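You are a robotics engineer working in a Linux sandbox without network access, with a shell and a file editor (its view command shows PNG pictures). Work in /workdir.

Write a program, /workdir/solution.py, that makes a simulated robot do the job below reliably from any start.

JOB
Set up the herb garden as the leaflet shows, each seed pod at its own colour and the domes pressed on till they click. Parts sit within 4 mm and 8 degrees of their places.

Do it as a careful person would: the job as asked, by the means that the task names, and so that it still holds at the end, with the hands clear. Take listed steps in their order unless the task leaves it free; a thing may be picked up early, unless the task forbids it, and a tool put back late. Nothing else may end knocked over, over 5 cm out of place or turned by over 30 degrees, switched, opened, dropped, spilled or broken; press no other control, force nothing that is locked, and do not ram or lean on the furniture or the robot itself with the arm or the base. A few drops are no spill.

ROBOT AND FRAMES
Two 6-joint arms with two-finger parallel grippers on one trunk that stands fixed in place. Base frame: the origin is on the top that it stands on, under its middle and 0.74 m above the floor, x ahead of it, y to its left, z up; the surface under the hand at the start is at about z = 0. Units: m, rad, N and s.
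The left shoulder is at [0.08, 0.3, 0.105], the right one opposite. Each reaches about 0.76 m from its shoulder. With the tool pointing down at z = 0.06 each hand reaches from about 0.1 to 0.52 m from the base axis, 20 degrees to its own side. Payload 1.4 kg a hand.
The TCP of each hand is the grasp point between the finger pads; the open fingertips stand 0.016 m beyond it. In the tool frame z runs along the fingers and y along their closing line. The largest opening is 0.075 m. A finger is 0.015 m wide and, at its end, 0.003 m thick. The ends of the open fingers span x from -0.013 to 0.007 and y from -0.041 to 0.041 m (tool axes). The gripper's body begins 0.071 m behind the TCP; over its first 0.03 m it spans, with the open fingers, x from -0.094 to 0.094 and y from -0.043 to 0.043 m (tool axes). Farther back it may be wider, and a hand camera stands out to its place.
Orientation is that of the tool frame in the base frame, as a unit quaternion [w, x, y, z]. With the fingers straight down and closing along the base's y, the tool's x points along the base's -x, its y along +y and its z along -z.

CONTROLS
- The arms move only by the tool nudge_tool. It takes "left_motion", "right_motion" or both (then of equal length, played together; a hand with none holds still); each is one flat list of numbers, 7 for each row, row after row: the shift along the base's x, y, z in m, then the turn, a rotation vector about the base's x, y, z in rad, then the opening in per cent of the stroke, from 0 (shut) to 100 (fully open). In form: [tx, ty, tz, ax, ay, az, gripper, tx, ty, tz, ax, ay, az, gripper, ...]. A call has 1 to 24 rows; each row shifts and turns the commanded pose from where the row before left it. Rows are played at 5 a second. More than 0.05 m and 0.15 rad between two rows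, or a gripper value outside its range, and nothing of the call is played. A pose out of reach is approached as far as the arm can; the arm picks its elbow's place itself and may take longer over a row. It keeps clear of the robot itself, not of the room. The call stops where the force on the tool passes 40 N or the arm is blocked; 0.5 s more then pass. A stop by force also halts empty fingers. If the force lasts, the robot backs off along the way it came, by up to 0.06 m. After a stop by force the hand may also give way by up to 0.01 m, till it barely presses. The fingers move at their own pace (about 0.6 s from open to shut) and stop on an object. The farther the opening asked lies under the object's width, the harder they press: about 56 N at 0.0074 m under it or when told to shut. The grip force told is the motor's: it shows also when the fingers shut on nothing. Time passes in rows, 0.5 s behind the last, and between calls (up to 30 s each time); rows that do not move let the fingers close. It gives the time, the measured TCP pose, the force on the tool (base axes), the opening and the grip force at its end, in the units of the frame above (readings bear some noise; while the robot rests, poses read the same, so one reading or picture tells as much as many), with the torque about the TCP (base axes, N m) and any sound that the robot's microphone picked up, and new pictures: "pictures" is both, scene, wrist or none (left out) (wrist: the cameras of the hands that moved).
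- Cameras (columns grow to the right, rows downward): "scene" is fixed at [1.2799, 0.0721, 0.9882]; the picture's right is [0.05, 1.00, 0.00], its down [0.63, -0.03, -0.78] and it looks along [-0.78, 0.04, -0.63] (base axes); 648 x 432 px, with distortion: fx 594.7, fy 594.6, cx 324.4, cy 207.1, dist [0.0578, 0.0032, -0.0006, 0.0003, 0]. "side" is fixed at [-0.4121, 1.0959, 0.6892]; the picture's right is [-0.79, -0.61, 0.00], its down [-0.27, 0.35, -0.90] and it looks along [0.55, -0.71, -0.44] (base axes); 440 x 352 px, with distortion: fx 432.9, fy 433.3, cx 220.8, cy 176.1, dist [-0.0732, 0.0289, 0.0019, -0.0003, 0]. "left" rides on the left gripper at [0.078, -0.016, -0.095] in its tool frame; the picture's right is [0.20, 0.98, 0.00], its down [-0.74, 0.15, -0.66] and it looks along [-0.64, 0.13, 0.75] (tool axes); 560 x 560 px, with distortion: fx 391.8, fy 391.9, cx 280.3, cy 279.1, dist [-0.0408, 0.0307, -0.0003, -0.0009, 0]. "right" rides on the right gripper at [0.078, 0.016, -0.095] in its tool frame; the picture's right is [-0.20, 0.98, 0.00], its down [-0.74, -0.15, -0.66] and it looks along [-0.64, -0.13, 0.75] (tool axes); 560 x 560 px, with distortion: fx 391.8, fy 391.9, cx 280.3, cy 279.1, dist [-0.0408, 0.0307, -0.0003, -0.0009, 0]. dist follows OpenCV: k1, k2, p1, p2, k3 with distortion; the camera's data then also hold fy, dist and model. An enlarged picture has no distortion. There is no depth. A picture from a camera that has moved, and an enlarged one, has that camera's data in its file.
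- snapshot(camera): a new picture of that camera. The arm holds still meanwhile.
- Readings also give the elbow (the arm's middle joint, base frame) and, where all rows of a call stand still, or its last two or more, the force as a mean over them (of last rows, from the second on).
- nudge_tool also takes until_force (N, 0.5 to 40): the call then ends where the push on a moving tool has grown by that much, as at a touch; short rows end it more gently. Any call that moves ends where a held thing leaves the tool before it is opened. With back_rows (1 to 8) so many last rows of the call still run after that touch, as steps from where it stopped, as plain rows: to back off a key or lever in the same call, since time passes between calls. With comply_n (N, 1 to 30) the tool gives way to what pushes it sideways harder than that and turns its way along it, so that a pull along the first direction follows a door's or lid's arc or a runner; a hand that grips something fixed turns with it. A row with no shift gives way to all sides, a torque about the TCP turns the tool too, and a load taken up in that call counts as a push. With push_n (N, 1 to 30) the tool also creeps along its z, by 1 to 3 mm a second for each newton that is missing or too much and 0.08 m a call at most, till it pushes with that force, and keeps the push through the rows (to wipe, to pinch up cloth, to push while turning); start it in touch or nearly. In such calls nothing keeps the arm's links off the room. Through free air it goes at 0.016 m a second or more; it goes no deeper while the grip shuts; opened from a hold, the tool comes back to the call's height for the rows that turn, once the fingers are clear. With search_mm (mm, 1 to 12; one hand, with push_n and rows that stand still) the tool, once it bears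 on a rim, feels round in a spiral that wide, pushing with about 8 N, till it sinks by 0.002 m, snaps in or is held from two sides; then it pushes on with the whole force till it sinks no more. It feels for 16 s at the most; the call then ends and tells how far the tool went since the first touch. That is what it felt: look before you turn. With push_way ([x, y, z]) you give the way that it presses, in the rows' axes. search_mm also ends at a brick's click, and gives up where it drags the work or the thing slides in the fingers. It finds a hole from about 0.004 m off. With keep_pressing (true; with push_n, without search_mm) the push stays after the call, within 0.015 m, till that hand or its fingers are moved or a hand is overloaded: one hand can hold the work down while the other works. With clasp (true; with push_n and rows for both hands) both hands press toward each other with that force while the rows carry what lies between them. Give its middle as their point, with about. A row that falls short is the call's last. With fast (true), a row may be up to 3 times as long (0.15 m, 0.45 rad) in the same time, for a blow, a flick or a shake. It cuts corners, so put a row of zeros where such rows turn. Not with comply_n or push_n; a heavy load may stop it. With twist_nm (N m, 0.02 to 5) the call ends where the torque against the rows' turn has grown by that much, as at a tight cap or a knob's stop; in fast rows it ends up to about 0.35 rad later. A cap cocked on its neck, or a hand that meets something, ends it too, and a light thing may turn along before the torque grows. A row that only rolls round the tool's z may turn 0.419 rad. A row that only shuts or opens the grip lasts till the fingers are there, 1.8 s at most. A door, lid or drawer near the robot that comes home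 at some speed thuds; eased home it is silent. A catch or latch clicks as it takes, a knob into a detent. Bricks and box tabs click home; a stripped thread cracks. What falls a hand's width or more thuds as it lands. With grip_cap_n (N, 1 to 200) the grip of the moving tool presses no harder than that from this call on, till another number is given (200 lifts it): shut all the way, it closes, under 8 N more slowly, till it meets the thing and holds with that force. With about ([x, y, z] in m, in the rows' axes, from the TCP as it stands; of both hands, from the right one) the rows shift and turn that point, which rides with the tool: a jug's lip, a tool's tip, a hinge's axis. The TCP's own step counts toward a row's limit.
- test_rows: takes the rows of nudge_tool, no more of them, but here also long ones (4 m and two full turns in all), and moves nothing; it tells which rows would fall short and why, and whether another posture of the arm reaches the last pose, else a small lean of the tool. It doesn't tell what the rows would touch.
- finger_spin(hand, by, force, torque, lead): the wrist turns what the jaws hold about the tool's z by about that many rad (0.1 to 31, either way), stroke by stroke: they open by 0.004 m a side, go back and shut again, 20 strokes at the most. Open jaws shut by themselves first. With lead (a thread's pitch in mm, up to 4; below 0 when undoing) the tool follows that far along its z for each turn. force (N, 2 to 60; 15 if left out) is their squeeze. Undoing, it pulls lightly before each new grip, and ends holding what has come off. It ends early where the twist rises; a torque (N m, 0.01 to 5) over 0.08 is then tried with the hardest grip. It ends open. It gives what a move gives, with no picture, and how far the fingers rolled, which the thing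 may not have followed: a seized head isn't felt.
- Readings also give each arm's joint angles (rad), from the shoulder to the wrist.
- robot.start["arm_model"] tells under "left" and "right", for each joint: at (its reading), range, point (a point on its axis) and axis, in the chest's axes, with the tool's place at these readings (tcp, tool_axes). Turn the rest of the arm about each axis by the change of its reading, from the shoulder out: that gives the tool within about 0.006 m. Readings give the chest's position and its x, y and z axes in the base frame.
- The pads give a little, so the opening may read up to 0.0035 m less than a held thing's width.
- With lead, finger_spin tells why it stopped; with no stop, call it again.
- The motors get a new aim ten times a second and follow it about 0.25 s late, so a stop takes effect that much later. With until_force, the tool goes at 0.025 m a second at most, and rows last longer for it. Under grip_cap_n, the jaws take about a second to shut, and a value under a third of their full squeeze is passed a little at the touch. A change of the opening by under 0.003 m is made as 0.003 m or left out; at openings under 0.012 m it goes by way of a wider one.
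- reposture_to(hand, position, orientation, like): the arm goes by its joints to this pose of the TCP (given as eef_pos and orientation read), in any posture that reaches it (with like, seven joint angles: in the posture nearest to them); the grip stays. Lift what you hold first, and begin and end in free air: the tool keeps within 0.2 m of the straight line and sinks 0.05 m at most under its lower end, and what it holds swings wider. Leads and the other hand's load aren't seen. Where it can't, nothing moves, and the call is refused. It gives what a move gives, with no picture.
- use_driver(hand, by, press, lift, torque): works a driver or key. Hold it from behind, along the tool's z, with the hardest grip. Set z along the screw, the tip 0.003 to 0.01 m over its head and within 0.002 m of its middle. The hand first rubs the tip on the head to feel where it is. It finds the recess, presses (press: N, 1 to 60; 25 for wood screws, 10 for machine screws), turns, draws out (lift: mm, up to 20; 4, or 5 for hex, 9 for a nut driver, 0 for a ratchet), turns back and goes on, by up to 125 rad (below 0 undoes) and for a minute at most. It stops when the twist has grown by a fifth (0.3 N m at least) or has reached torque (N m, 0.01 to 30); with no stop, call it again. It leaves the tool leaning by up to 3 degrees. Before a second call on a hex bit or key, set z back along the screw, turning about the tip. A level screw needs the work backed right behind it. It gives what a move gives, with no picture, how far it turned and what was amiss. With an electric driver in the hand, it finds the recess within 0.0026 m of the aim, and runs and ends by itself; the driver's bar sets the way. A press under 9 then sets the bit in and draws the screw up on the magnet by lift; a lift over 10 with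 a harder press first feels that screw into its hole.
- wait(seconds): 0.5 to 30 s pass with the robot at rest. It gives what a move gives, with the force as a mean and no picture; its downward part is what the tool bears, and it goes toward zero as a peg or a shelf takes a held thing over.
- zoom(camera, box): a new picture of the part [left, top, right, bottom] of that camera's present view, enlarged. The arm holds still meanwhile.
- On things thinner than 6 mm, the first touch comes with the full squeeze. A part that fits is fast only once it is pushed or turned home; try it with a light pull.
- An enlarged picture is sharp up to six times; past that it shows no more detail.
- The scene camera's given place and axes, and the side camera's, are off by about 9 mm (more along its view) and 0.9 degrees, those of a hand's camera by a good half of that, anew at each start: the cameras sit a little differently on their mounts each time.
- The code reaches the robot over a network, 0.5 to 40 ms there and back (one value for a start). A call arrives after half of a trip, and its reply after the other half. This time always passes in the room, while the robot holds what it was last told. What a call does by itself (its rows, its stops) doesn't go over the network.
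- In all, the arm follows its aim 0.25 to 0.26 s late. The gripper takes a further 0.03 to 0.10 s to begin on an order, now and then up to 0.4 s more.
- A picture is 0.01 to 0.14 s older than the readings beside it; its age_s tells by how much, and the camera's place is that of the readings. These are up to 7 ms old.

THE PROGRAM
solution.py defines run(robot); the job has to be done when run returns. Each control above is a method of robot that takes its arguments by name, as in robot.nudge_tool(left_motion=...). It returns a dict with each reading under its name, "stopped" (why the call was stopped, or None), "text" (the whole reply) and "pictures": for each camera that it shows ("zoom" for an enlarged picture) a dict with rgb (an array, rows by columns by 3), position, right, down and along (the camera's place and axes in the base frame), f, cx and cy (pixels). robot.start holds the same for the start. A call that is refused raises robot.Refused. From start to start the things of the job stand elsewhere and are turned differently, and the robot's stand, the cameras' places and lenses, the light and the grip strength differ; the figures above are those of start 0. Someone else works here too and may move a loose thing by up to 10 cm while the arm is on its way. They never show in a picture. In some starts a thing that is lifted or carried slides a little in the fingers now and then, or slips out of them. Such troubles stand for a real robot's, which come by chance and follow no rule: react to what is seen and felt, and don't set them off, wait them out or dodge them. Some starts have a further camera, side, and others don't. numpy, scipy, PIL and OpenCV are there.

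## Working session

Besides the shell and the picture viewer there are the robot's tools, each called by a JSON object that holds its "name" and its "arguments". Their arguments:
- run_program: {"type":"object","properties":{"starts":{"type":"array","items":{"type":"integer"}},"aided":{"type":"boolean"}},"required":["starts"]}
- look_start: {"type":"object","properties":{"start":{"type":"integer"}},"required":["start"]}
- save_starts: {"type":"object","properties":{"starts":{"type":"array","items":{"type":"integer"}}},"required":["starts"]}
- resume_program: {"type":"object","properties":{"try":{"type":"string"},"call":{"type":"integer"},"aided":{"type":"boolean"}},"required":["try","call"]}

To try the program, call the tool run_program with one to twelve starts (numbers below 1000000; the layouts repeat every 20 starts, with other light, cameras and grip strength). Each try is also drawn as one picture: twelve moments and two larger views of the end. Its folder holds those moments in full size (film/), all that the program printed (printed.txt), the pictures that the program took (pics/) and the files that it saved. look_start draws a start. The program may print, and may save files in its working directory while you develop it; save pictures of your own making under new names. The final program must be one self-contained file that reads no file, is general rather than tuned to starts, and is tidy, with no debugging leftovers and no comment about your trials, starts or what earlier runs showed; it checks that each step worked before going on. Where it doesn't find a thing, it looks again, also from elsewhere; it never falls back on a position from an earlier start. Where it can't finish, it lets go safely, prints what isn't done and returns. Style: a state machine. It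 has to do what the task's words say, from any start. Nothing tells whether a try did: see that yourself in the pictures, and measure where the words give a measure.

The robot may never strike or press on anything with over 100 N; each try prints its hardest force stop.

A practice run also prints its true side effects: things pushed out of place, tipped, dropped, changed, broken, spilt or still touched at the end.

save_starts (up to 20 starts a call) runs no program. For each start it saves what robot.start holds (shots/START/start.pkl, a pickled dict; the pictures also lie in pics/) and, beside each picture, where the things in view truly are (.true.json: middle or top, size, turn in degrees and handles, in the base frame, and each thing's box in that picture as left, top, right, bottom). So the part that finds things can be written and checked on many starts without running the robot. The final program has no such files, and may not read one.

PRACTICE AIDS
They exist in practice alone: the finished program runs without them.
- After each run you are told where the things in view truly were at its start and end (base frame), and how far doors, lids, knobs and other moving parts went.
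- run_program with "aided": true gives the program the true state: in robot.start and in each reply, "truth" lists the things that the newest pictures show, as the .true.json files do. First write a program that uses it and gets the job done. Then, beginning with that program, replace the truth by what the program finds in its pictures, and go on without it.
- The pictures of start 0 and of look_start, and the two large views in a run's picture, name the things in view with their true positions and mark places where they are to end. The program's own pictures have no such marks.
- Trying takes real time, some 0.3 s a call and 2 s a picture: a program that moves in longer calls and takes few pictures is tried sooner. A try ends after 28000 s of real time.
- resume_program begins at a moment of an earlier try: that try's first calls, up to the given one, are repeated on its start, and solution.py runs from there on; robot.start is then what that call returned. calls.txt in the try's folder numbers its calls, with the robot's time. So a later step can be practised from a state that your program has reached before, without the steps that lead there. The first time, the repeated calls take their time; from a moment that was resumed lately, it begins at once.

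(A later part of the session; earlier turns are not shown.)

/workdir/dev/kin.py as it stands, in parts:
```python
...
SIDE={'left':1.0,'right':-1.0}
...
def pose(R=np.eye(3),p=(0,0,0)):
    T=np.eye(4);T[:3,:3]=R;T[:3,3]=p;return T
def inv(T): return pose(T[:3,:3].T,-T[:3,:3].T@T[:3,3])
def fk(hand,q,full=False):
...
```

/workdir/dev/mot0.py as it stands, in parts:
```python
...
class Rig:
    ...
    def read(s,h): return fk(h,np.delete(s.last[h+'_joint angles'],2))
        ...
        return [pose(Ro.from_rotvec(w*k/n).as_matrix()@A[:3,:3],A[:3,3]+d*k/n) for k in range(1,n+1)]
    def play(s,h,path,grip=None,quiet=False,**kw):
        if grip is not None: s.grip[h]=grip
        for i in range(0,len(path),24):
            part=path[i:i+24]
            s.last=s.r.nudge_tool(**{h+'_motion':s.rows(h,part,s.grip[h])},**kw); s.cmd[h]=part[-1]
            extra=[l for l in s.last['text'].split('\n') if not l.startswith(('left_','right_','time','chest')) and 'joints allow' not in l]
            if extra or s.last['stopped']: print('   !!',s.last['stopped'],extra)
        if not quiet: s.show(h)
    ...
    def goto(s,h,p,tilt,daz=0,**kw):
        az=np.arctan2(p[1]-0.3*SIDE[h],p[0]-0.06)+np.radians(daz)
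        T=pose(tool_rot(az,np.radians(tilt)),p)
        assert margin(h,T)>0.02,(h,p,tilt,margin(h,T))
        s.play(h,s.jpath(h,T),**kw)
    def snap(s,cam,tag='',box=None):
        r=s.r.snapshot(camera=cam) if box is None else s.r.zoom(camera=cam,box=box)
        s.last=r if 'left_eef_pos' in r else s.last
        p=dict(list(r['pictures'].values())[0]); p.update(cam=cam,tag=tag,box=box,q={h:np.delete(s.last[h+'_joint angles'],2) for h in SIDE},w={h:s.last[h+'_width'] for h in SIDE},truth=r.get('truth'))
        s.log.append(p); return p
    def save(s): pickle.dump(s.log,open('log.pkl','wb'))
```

```bash
cd /workdir; head -30 runs/003_start11/printed.txt | cut -c1-170; ls runs/003_start11; cat > dev/sheet.py <<'E'
import sys,pickle,numpy as np,cv2
def sheet(ims,cols,out='/workdir/pics/a.png',scale=1.0):
    h=max(i.shape[0] for i in ims);w=max(i.shape[1] for i in ims)
    W=np.zeros((h*((len(ims)+cols-1)//cols),w*cols,3),np.uint8)
    for k,i in enumerate(ims): W[h*(k//cols):h*(k//cols)+i.shape[0],w*(k%cols):w*(k%cols)+i.shape[1]]=i
    if scale!=1: W=cv2.resize(W,None,fx=scale,fy=scale,interpolation=cv2.INTER_AREA)
    cv2.imwrite(out,W[:,:,::-1])
if __name__=='__main__':
    L=pickle.load(open(sys.argv[1]+'/log.pkl','rb'))
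    idx=[int(x) for x in sys.argv[3].split(',')] if len(sys.argv)>3 and sys.argv[3]!='all' else range(len(L))
    sheet([(L[i]['rgb'][::-1,::-1] if L[i]['cam'] in('left','right') else L[i]['rgb']) for i in idx],int(sys.argv[2]),scale=float(sys.argv[4]) if len(sys.argv)>4 else 1)
E
python3 dev/sheet.py runs/003_start11 3 0,1,3,4,5,6
```

```text
t=1.0 left at [0.3928 0.2951 0.1175] err mm [-0.  -0.3  0. ] deg [ 0.    0.   -0.06] dq [ 0.06 -0.    0.    0.    0.    0.  ] F [-0.7, 0.7, 0.5] w 0.0749
t=2.3 left at [0.3607 0.2966 0.1984] err mm [ 0.7 -3.4 -1.6] deg [-0.23  0.24 -0.04] dq [ 0.52  0.28  0.06 -0.1  -0.1   0.52] F [3.1, -1.8, 0.2] w 0.0749
t=3.2 left at [0.3607 0.2966 0.1984] err mm [ 0.7 -3.4 -1.6] deg [-0.23  0.24 -0.04] dq [ 0.52  0.28  0.06 -0.1  -0.1   0.52] F [2.5, -0.5, 1.6] w 0.0749
t=4.1 left at [0.3607 0.2966 0.1984] err mm [ 0.7 -3.4 -1.6] deg [-0.23  0.24 -0.04] dq [ 0.52  0.28  0.06 -0.1  -0.1   0.52] F [4.4, -1.1, 1.4] w 0.0749
t=5.0 right at [ 0.3938 -0.2951  0.1232] err mm [-0.   0.7  0. ] deg [-0.   -0.    0.11] dq [ 0.11  0.    0.    0.    0.   -0.  ] F [0.4, -0.2, -0.4] w 0.0749
t=6.3 right at [ 0.3629 -0.2973  0.2004] err mm [2.9 2.7 0.4] deg [ 0.4   0.47 -0.14] dq [ 0.29  1.14 -1.38  0.71 -0.27  0.52] F [2.7, 0.2, 0.0] w 0.0749
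t=7.2 right at [ 0.3626 -0.2974  0.1999] err mm [ 2.6  2.6 -0.1] deg [ 0.37  0.59 -0.03] dq [ 0.29  1.14 -1.26  0.71 -0.27  0.4 ] F [4.2, 0.4, 3.3] w 0.0749
t=8.1 right at [ 0.3626 -0.2974  0.1999] err mm [ 2.6  2.6 -0.1] deg [ 0.37  0.59 -0.03] dq [ 0.29  1.14 -1.26  0.71 -0.27  0.4 ] F [5.1, 0.7, 3.1] w 0.0749
t=8.8 right at [ 0.3626 -0.2974  0.1999] err mm [ 1.6  2.6 -0.1] deg [ 0.37  0.59 -0.03] dq [ 0.29  0.92 -1.02  0.69 -0.27  0.4 ] F [4.8, 0.3, 2.7] w 0.0749
t=9.6 right at [ 0.3626 -0.2974  0.1999] err mm [ 0.6  2.6 -0.1] deg [ 0.37  0.59 -0.03] dq [ 0.29  0.69 -0.78  0.67 -0.27  0.4 ] F [2.5, 1.2, 1.5] w 0.0749
t=10.3 right at [ 0.3629 -0.2974  0.2004] err mm [-0.1  2.6  0.4] deg [ 0.37  0.47 -0.03] dq [ 0.29  0.47 -0.65  0.65 -0.27  0.4 ] F [-0.2, 0.4, 0.1] w 0.0749
t=11.0 right at [ 0.3629 -0.2974  0.2004] err mm [-1.1  2.6  0.4] deg [ 0.37  0.47 -0.03] dq [ 0.29  0.25 -0.4   0.63 -0.27  0.4 ] F [-0.6, 0.2, -0.2] w 0.0749
t=11.7 right at [ 0.3629 -0.298   0.2004] err mm [-2.1  2.   0.4] deg [ 0.37  0.47 -0.15] dq [ 0.17  0.02 -0.16  0.6  -0.27  0.4 ] F [-1.8, -0.5, -1.9] w 0.0749
t=12.4 right at [ 0.3629 -0.298   0.2004] err mm [-3.1  2.   0.4] deg [ 0.37  0.47 -0.15] dq [ 0.17 -0.2   0.09  0.58 -0.27  0.4 ] F [-2.2, 0.7, -0.7] w 0.0749
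t=13.1 right at [ 0.3629 -0.2974  0.2004] err mm [-3.1  1.6  0.4] deg [ 0.37  0.47 -0.03] dq [ 0.1  -0.2   0.09  0.58 -0.32  0.22] F [-2.4, 0.7, -2.3] w 0.0749
t=13.8 right at [ 0.3629 -0.2963  0.2004] err mm [-3.1  1.7  0.4] deg [0.31 0.47 0.18] dq [ 0.14 -0.2   0.09  0.58 -0.31  0.04] F [-1.7, -0.1, -2.6] w 0.0749
t=14.5 right at [ 0.3629 -0.2963  0.2004] err mm [-3.1  0.7  0.4] deg [0.31 0.47 0.18] dq [-0.05 -0.21  0.1   0.58 -0.36 -0.14] F [-2.4, -0.1, -2.8] w 0.0749
t=15.3 right at [ 0.3629 -0.2959  0.2004] err mm [-3.1  0.1  0.4] deg [0.34 0.47 0.13] dq [-0.18 -0.21  0.1   0.58 -0.41 -0.21] F [-0.3, -1.2, -1.1] w 0.0749
t=16.0 right at [ 0.3629 -0.295   0.2004] err mm [-3.1 -0.   0.4] deg [0.24 0.47 0.27] dq [-0.14 -0.21  0.1   0.58 -0.35 -0.33] F [-1.0, -1.9, -1.1] w 0.0749
t=16.7 right at [ 0.3629 -0.2943  0.2004] err mm [-3.1 -0.3  0.4] deg [0.27 0.47 0.28] dq [-0.21 -0.22  0.11  0.58 -0.39 -0.4 ] F [-2.8, -1.6, -1.9] w 0.0749
t=17.4 right at [ 0.3629 -0.2939  0.2004] err mm [-3.1  0.1 -0.6] deg [0.3  0.47 0.22] dq [-0.15 -0.29  0.43  0.33 -0.39 -0.28] F [-2.6, -1.3, -2.6] w 0.0749
t=18.1 right at [ 0.3634 -0.2939  0.2012] err mm [-2.6  0.1 -0.8] deg [0.3  0.3  0.23] dq [-0.15 -0.36  0.57  0.08 -0.39 -0.28] F [-4.0, -0.3, -4.7] w 0.0749
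t=18.8 right at [ 0.3652 -0.2932  0.2024] err mm [-0.8  0.8 -0.6] deg [0.34 0.02 0.23] dq [-0.04 -0.21  0.38 -0.16 -0.39 -0.17] F [-4.0, -2.0, -3.6] w 0.0749
t=19.5 right at [ 0.3652 -0.2932  0.2041] err mm [-0.8  0.8  0.1] deg [ 0.34 -0.1   0.23] dq [-0.04 -0.28  0.3  -0.12 -0.39 -0.17] F [-4.0, -1.2, -4.3] w 0.0749
t=20.2 right at [ 0.3656 -0.2932  0.205 ] err mm [-0.4  0.8 -0. ] deg [ 0.34 -0.1   0.23] dq [-0.04 -0.18  0.22 -0.14 -0.39 -0.17] F [-8.1, -1.8, -7.0] w 0.0749
t=20.9 right at [ 0.3655 -0.2932  0.2054] err mm [-0.5  0.8 -0.6] deg [ 0.34 -0.1   0.23] dq [-0.04 -0.26  0.43 -0.28 -0.39 -0.17] F [-3.6, -1.1, -4.6] w 0.0749
t=21.7 right at [ 0.3652 -0.2932  0.2049] err mm [-0.8  0.8  0.9] deg [0.34 0.02 0.23] dq [-0.04 -0.11 -0.1   0.22 -0.39 -0.17] F [-0.5, -0.4, -0.9] w 0.0749
t=22.4 right at [ 0.3651 -0.2932  0.2049] err mm [-0.9  0.8  2.9] deg [0.35 0.02 0.17] dq [-0.04  0.04 -0.74  0.71 -0.39 -0.11] F [-0.5, -0.2, 0.7] w 0.0749
t=23.1 right at [ 0.3651 -0.2935  0.2022] err mm [-0.9  0.5  2.2] deg [0.24 0.24 0.14] dq [-0.04  0.18 -0.75  0.81 -0.28 -0.11] F [2.1, -0.8, 3.7] w 0.0749
t=23.8 right at [ 0.3652 -0.2932  0.1993] err mm [-0.8  0.8  1.3] deg [0.34 0.42 0.17] dq [-0.04  0.32 -0.69  0.78 -0.39 -0.11] F [2.9, 0.1, 2.4] w 0.0749
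calls.txt
film
film.png
log.pkl
pics
printed.txt
solution.py
```

View /workdir/pics/a.png

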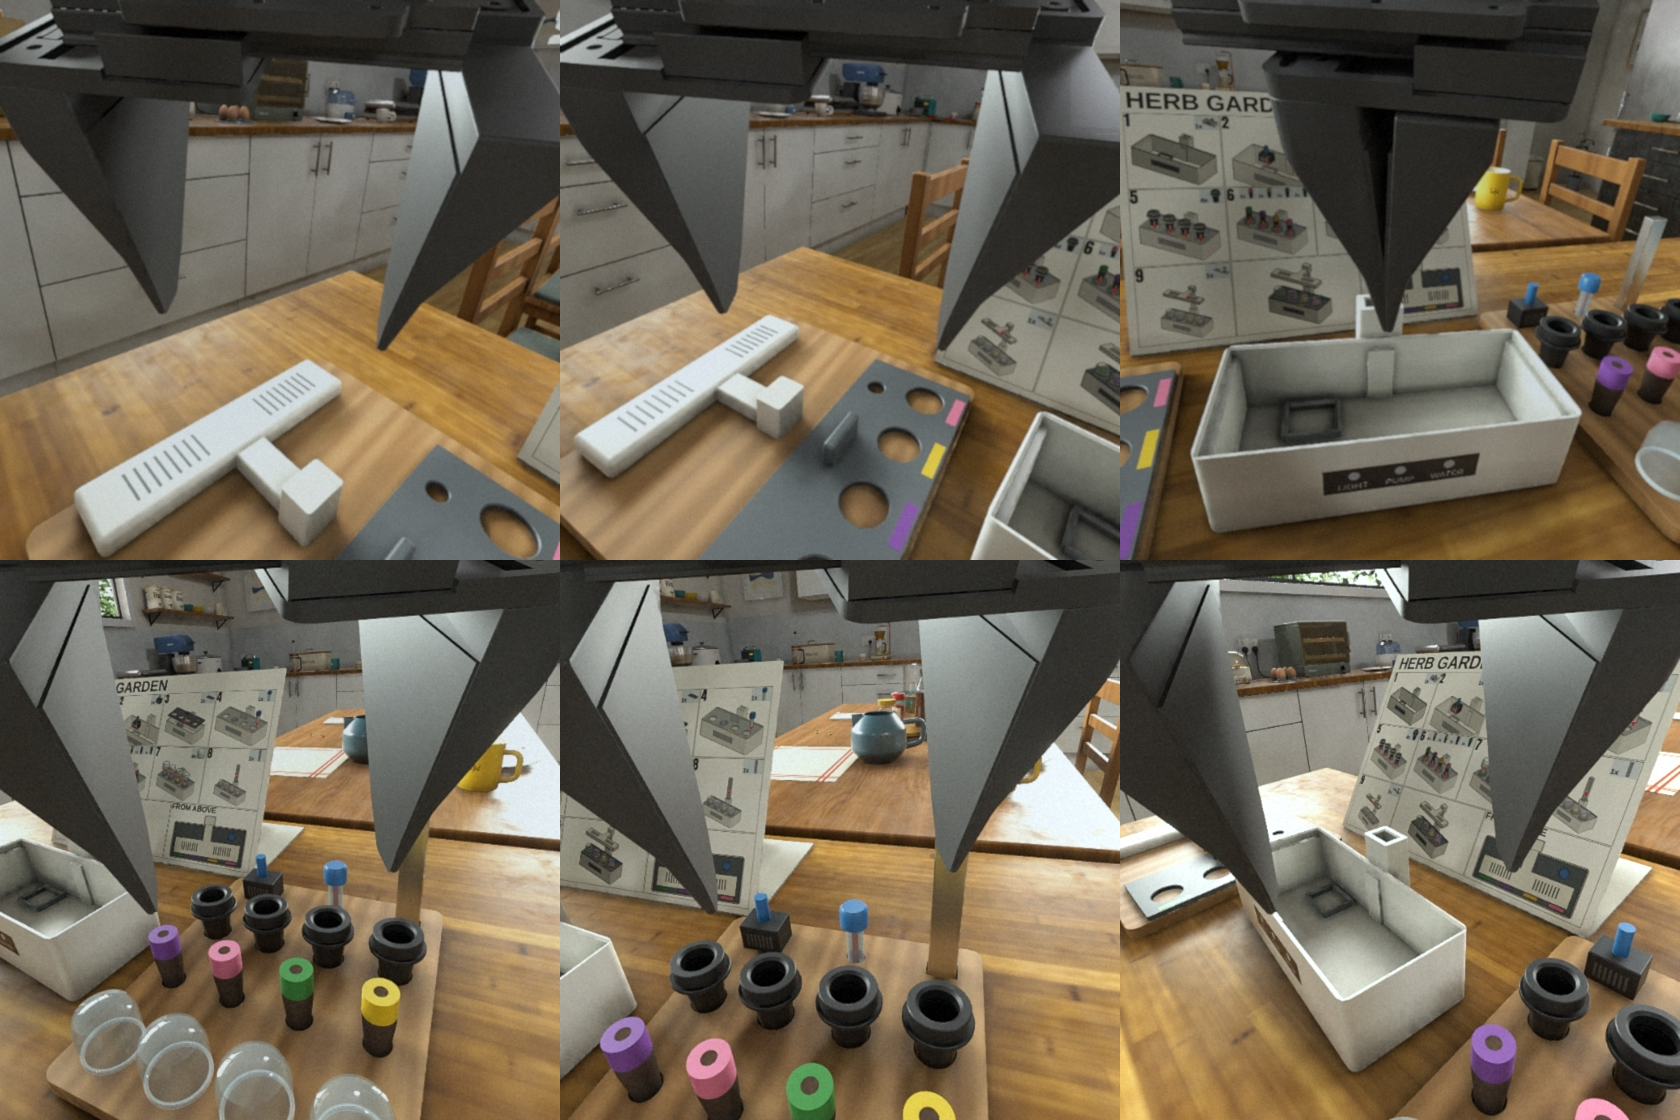

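```bash
cd /workdir; cat >> dev/mot0.py <<'E'
    def campose(s,cam):
        if cam in SIDE:
            p=s.r.start['pictures'][cam]; T0=fk(cam,np.delete(s.r.start[cam+'_joint angles'],2))
            return s.read(cam)@inv(T0)@pose(np.array([p['right'],p['down'],p['along']]).T,p['position']),p
        p=s.r.start['pictures'][cam]; return pose(np.array([p['right'],p['down'],p['along']]).T,p['position']),p
    def close(s,cam,P,half,tag=''):
        C,p=s.campose(cam); x=C[:3,:3].T@(np.array(P)-C[:3,3]); u=p['f']*x[:2]/x[2]+[p['cx'],p['cy']]; r=p['f']*half/x[2]
        H,W=p['rgb'].shape[:2]; rx_=r*W/H
        u=np.clip(u,[rx_,r],[W-rx_,H-r])
        try: return s.snap(cam,tag,[int(u[0]-rx_),int(u[1]-r),int(u[0]+rx_),int(u[1]+r)])
        except s.r.Refused as e: print('refused',e)
E
cat > dev/e2.py <<'E'
def run(robot):
    g=Rig(robot)
    for h in SIDE: g.goto(h,[0.36,0.3*SIDE[h],0.2],15)
    g.goto('left',[0.26,0.45,0.22],20); g.snap('left'); g.close('left',[.32,.5,.03],.07,'lamp')
    g.goto('left',[0.2,0.36,0.2],10); g.snap('left'); g.close('left',[.327,.394,.03],.07,'deck')
    g.goto('left',[0.28,0.19,0.2],12); g.snap('left'); g.close('left',[.36,.2,.04],.06,'cradle');g.close('left',[.41,.155,.09],.04,'socket')
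    g.goto('left',[0.3,0.3,0.25],30)
    g.goto('right',[0.3,-0.2,0.22],20)
    g.goto('right',[0.2,-0.2,0.16],15); g.snap('right'); g.close('right',[.235,-.166,.037],.06,'dome')
    g.goto('right',[0.26,-0.16,0.14],30); g.snap('right'); g.close('right',[.309,-.166,.037],.05,'pod'); g.close('right',[.385,-.166,.037],.05,'pot')
    g.goto('right',[0.39,-0.12,0.14],30); g.snap('right'); g.close('right',[.463,-.06,.04],.05,'pump'); g.close('right',[.463,-.15,.04],.05,'gauge')
    g.goto('right',[0.33,-0.25,0.2],30); g.snap('right'); g.close('right',[.463,-.228,.03],.05,'post')
    T=g.read('left'); g.close('scene',(T@[0,0,-.08,1])[:3],.14,'gripper');g.close('side',(T@[0,0,-.08,1])[:3],.14,'gripper')
    T=g.read('right'); g.close('scene',(T@[0,0,-.08,1])[:3],.14,'gripper');g.close('side',(T@[0,0,-.08,1])[:3],.14,'gripper')
    g.snap('scene'); g.snap('side')
    g.save()
E
cat dev/kin.py dev/mot0.py dev/e2.py > solution.py
```

```text
(no output)
```

{"name": "run_program", "arguments": {"starts": [11]}}

```text
start 11: the program crashed; ended at 5 s after 5 calls; force stops 0; side effects: none; picture: runs/004_start11/film.png
truly, at the start (base frame, m): herb garden tank middle [0.347, 0.162, 0.053], turned -97.0 degrees; water pump middle [0.463, -0.06, 0.043], turned -90.0 degrees; growing deck middle [0.327, 0.394, 0.03], turned 2.0 degrees; water gauge middle [0.463, -0.15, 0.039], turned -90.0 degrees; net pot middle [0.385, -0.042, 0.033], turned -90.0 degrees; basil seed pod middle [0.309, -0.166, 0.036], turned -90.0 degrees; net pot middle [0.385, -0.104, 0.033], turned -90.0 degrees; thyme seed pod middle [0.309, -0.042, 0.036], turned -90.0 degrees; net pot middle [0.385, -0.166, 0.033], turned -90.0 degrees; dill seed pod middle [0.309, -0.228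, 0.036], turned -90.0 degrees; net pot middle [0.385, -0.228, 0.033], turned -90.0 degrees; chive seed pod middle [0.309, -0.104, 0.036], turned -90.0 degrees; lamp post middle [0.463, -0.228, 0.077], turned -90.0 degrees; grow lamp middle [0.323, 0.528, 0.033], turned -178.0 degrees; pod dome middle [0.235, -0.042, 0.037], turned -90.0 degrees; pod dome middle [0.235, -0.104, 0.037], turned -90.0 degrees
truly, at the end (base frame, m): herb garden tank middle [0.347, 0.162, 0.053], turned -97.0 degrees; water pump middle [0.463, -0.06, 0.043], turned -90.0 degrees; growing deck middle [0.327, 0.394, 0.03], turned 2.0 degrees; water gauge middle [0.463, -0.15, 0.039], turned -90.0 degrees; net pot middle [0.385, -0.042, 0.033], turned -90.0 degrees; basil seed pod middle [0.309, -0.166, 0.036], turned -90.0 degrees; net pot middle [0.385, -0.104, 0.033], turned -90.0 degrees; thyme seed pod middle [0.309, -0.042, 0.036], turned -90.0 degrees; net pot middle [0.385, -0.166, 0.033], turned -90.0 degrees; dill seed pod middle [0.309, -0.228, 0.036], turned -90.0 degrees; net pot middle [0.385, -0.228, 0.033], turned -90.0 degrees; chive seed pod middle [0.309, -0.104, 0.036], turned -90.0 degrees; lamp post middle [0.463, -0.228, 0.077], turned -90.0 degrees; grow lamp middle [0.323, 0.528, 0.033], turned -178.0 degrees; pod dome middle [0.235, -0.042, 0.037], turned -90.0 degrees; pod dome middle [0.235, -0.104, 0.037], turned -90.0 degrees
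t=1.4 left at [0.3615 0.2987 0.1992] err mm [ 1.5 -1.3 -0.8] deg [-0.14  0.41 -0.03] dq [ 0.17  0.68 -0.57  0.31 -0.1   0.17] F [5.0, -0.9, 2.6] w 0.0749
t=2.7 right at [ 0.36   -0.298   0.1998] err mm [-0.   2.  -0.2] deg [ 0.45 -0.04 -0.06] dq [ 0.11 -0.06  0.11 -0.1  -0.39  0.29] F [4.5, 1.4, 4.5] w 0.0749
t=4.6 left at [0.264  0.4509 0.222 ] err mm [4.  0.9 2. ] deg [ 0.41 -0.24  0.14] dq [ 0.54  0.54 -0.84 -0.13  0.41  0.57] F [-0.7, 0.8, -0.4] w 0.0749
Traceback (most recent call last):
  File "solution.py", line 97, in run
    g.goto('left',[0.2,0.36,0.2],10); g.snap('left'); g.close('left',[.327,.394,.03],.07,'deck')
    ~~~~~~^^^^^^^^^^^^^^^^^^^^^^^^^^
  File "solution.py", line 74, in goto
    assert margin(h,T)>0.02,(h,p,tilt,margin(h,T))
           ^^^^^^^^^^^^^^^^
AssertionError: ('left', [0.2, 0.36, 0.2], 10, np.float64(-0.005725008821406696))
```

```bash
cd /workdir; sed -i 's/        assert margin(h,T)>0.02.*/        while margin(h,T)<0.03 and tilt<60:\n            tilt+=1; T=pose(tool_rot(az,np.radians(tilt)),p)/' dev/mot0.py; sed -i 's/def play(s,h,path,grip=None,quiet=False/def play(s,h,path,grip=None,quiet=True/' dev/mot0.py; cat dev/kin.py dev/mot0.py dev/e2.py > solution.py
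```

```text
(no output)
```

{"name": "run_program", "arguments": {"starts": [11]}}

```text
start 11: the program ran to its end; ended at 17 s after 34 calls; force stops 0; side effects: none; picture: runs/005_start11/film.png
truly, at the start (base frame, m): herb garden tank middle [0.347, 0.162, 0.053], turned -97.0 degrees; water pump middle [0.463, -0.06, 0.043], turned -90.0 degrees; growing deck middle [0.327, 0.394, 0.03], turned 2.0 degrees; water gauge middle [0.463, -0.15, 0.039], turned -90.0 degrees; net pot middle [0.385, -0.042, 0.033], turned -90.0 degrees; basil seed pod middle [0.309, -0.166, 0.036], turned -90.0 degrees; net pot middle [0.385, -0.104, 0.033], turned -90.0 degrees; thyme seed pod middle [0.309, -0.042, 0.036], turned -90.0 degrees; net pot middle [0.385, -0.166, 0.033], turned -90.0 degrees; dill seed pod middle [0.309, -0.228, 0.036], turned -90.0 degrees; net pot middle [0.385, -0.228, 0.033], turned -90.0 degrees; chive seed pod middle [0.309, -0.104, 0.036], turned -90.0 degrees; lamp post middle [0.463, -0.228, 0.077], turned -90.0 degrees; grow lamp middle [0.323, 0.528, 0.033], turned -178.0 degrees; pod dome middle [0.235, -0.042, 0.037], turned -90.0 degrees; pod dome middle [0.235, -0.104, 0.037], turned -90.0 degrees
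truly, at the end (base frame, m): herb garden tank middle [0.347, 0.162, 0.053], turned -97.0 degrees; water pump middle [0.463, -0.06, 0.043], turned -90.0 degrees; growing deck middle [0.327, 0.394, 0.03], turned 2.0 degrees; water gauge middle [0.463, -0.15, 0.039], turned -90.0 degrees; net pot middle [0.385, -0.042, 0.033], turned -90.0 degrees; basil seed pod middle [0.309, -0.166, 0.036], turned -90.0 degrees; net pot middle [0.385, -0.104, 0.033], turned -90.0 degrees; thyme seed pod middle [0.309, -0.042, 0.036], turned -90.0 degrees; net pot middle [0.385, -0.166, 0.033], turned -90.0 degrees; dill seed pod middle [0.309, -0.228, 0.036], turned -90.0 degrees; net pot middle [0.385, -0.228, 0.033], turned -90.0 degrees; chive seed pod middle [0.309, -0.104, 0.036], turned -90.0 degrees; lamp post middle [0.463, -0.228, 0.077], turned -90.0 degrees; grow lamp middle [0.323, 0.528, 0.033], turned -178.0 degrees; pod dome middle [0.235, -0.042, 0.037], turned -90.0 degrees; pod dome middle [0.235, -0.104, 0.037], turned -90.0 degrees
```

```bash
cd /workdir; python3 -c "
import pickle
for i,p in enumerate(pickle.load(open('runs/005_start11/log.pkl','rb'))): print(i,p['cam'],p['tag'],p['rgb'].shape,p['f'],end=' | ')
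"; python3 dev/sheet.py runs/005_start11 3 8,10,11,13,14,16
```

```text
0 left  (560, 560, 3) 391.8 | 1 left lamp (560, 560, 3) 1110.6 | 2 left  (560, 560, 3) 391.8 | 3 left deck (560, 560, 3) 1271.1 | 4 left  (560, 560, 3) 391.8 | 5 left cradle (560, 560, 3) 1304.9 | 6 left socket (560, 560, 3) 2086.5 | 7 right  (560, 560, 3) 391.8 | 8 right dome (560, 560, 3) 1070.9 | 9 right  (560, 560, 3) 391.8 | 10 right pod (560, 560, 3) 1090.9 | 11 right pot (560, 560, 3) 1445.3 | 12 right  (560, 560, 3) 391.8 | 13 right pump (560, 560, 3) 1374.0 | 14 right gauge (560, 560, 3) 1202.6 | 15 right  (560, 560, 3) 391.8 | 16 right post (560, 560, 3) 1658.4 | 17 scene gripper (436, 648, 3) 1374.8 | 18 side gripper (351, 440, 3) 1681.2 | 19 scene gripper (436, 648, 3) 1313.3 | 20 side gripper (351, 440, 3) 1090.2 | 21 scene  (432, 648, 3) 594.7 | 22 side  (352, 440, 3) 432.9 | 
```

View /workdir/pics/a.png

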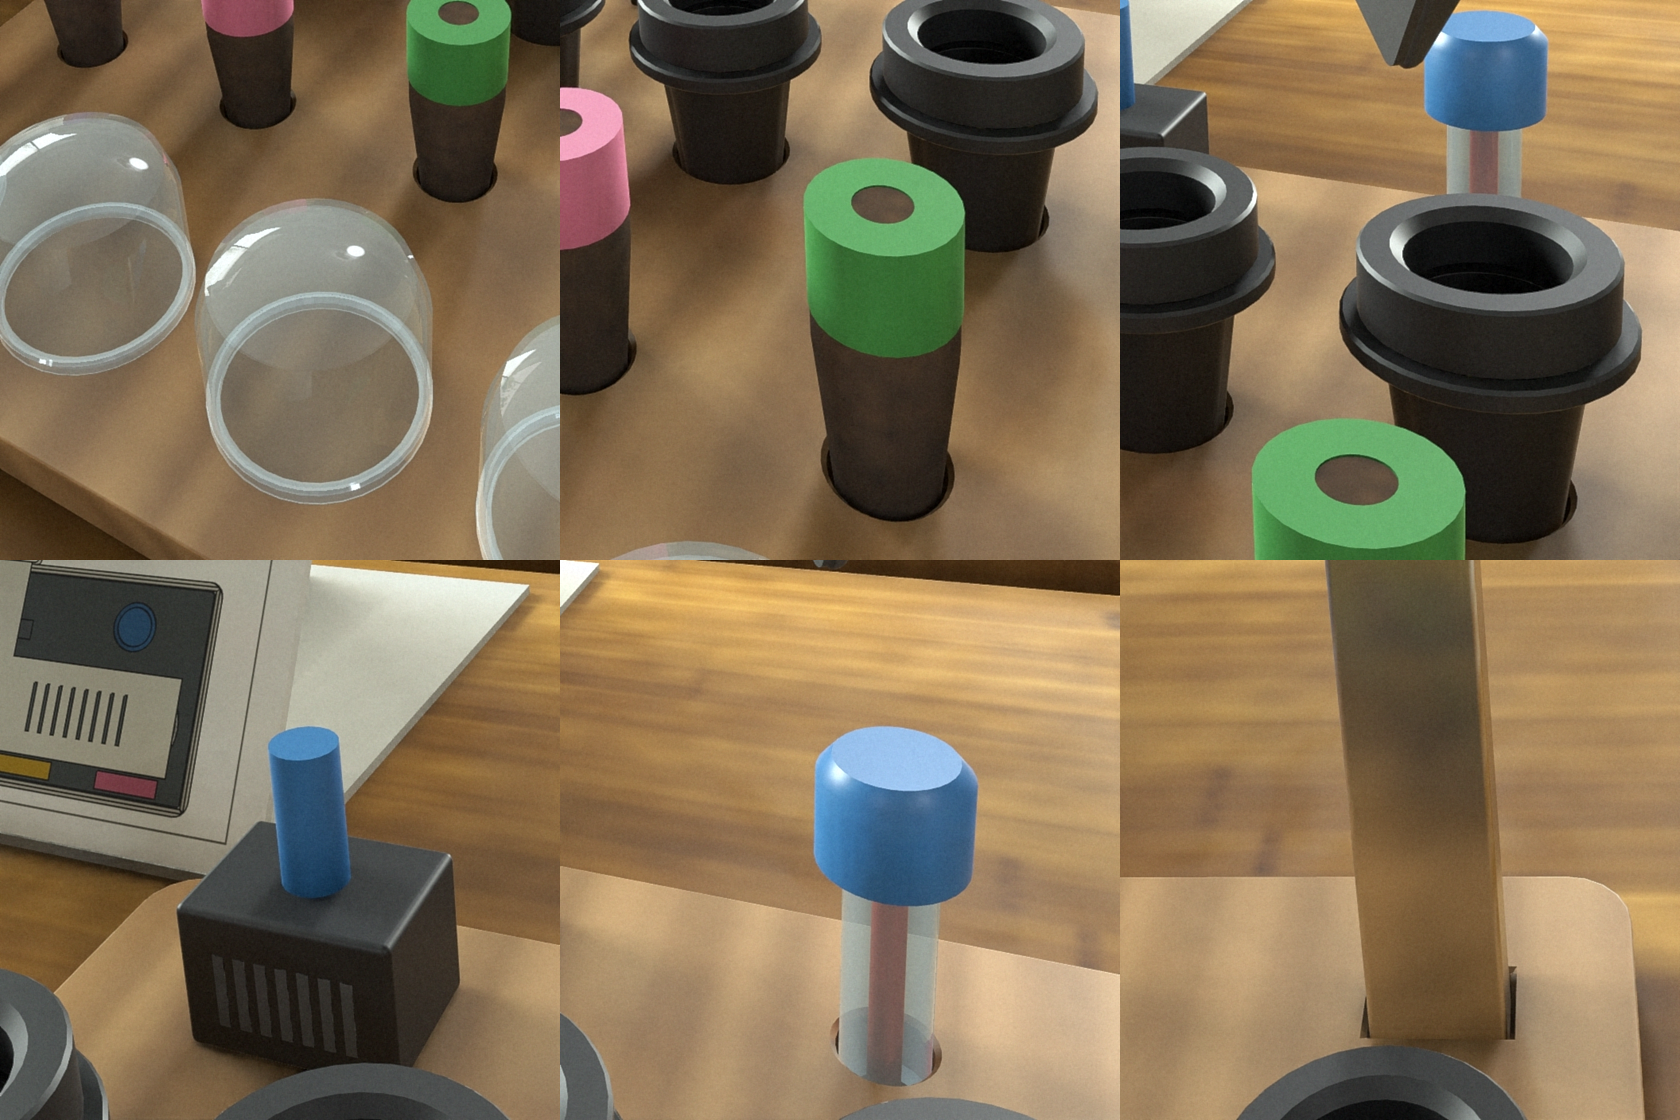

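```bash
cd /workdir; python3 dev/sheet.py runs/005_start11 3 1,3,5,6,17,18,19,20,22 0.9
```

```text
(no output)
```

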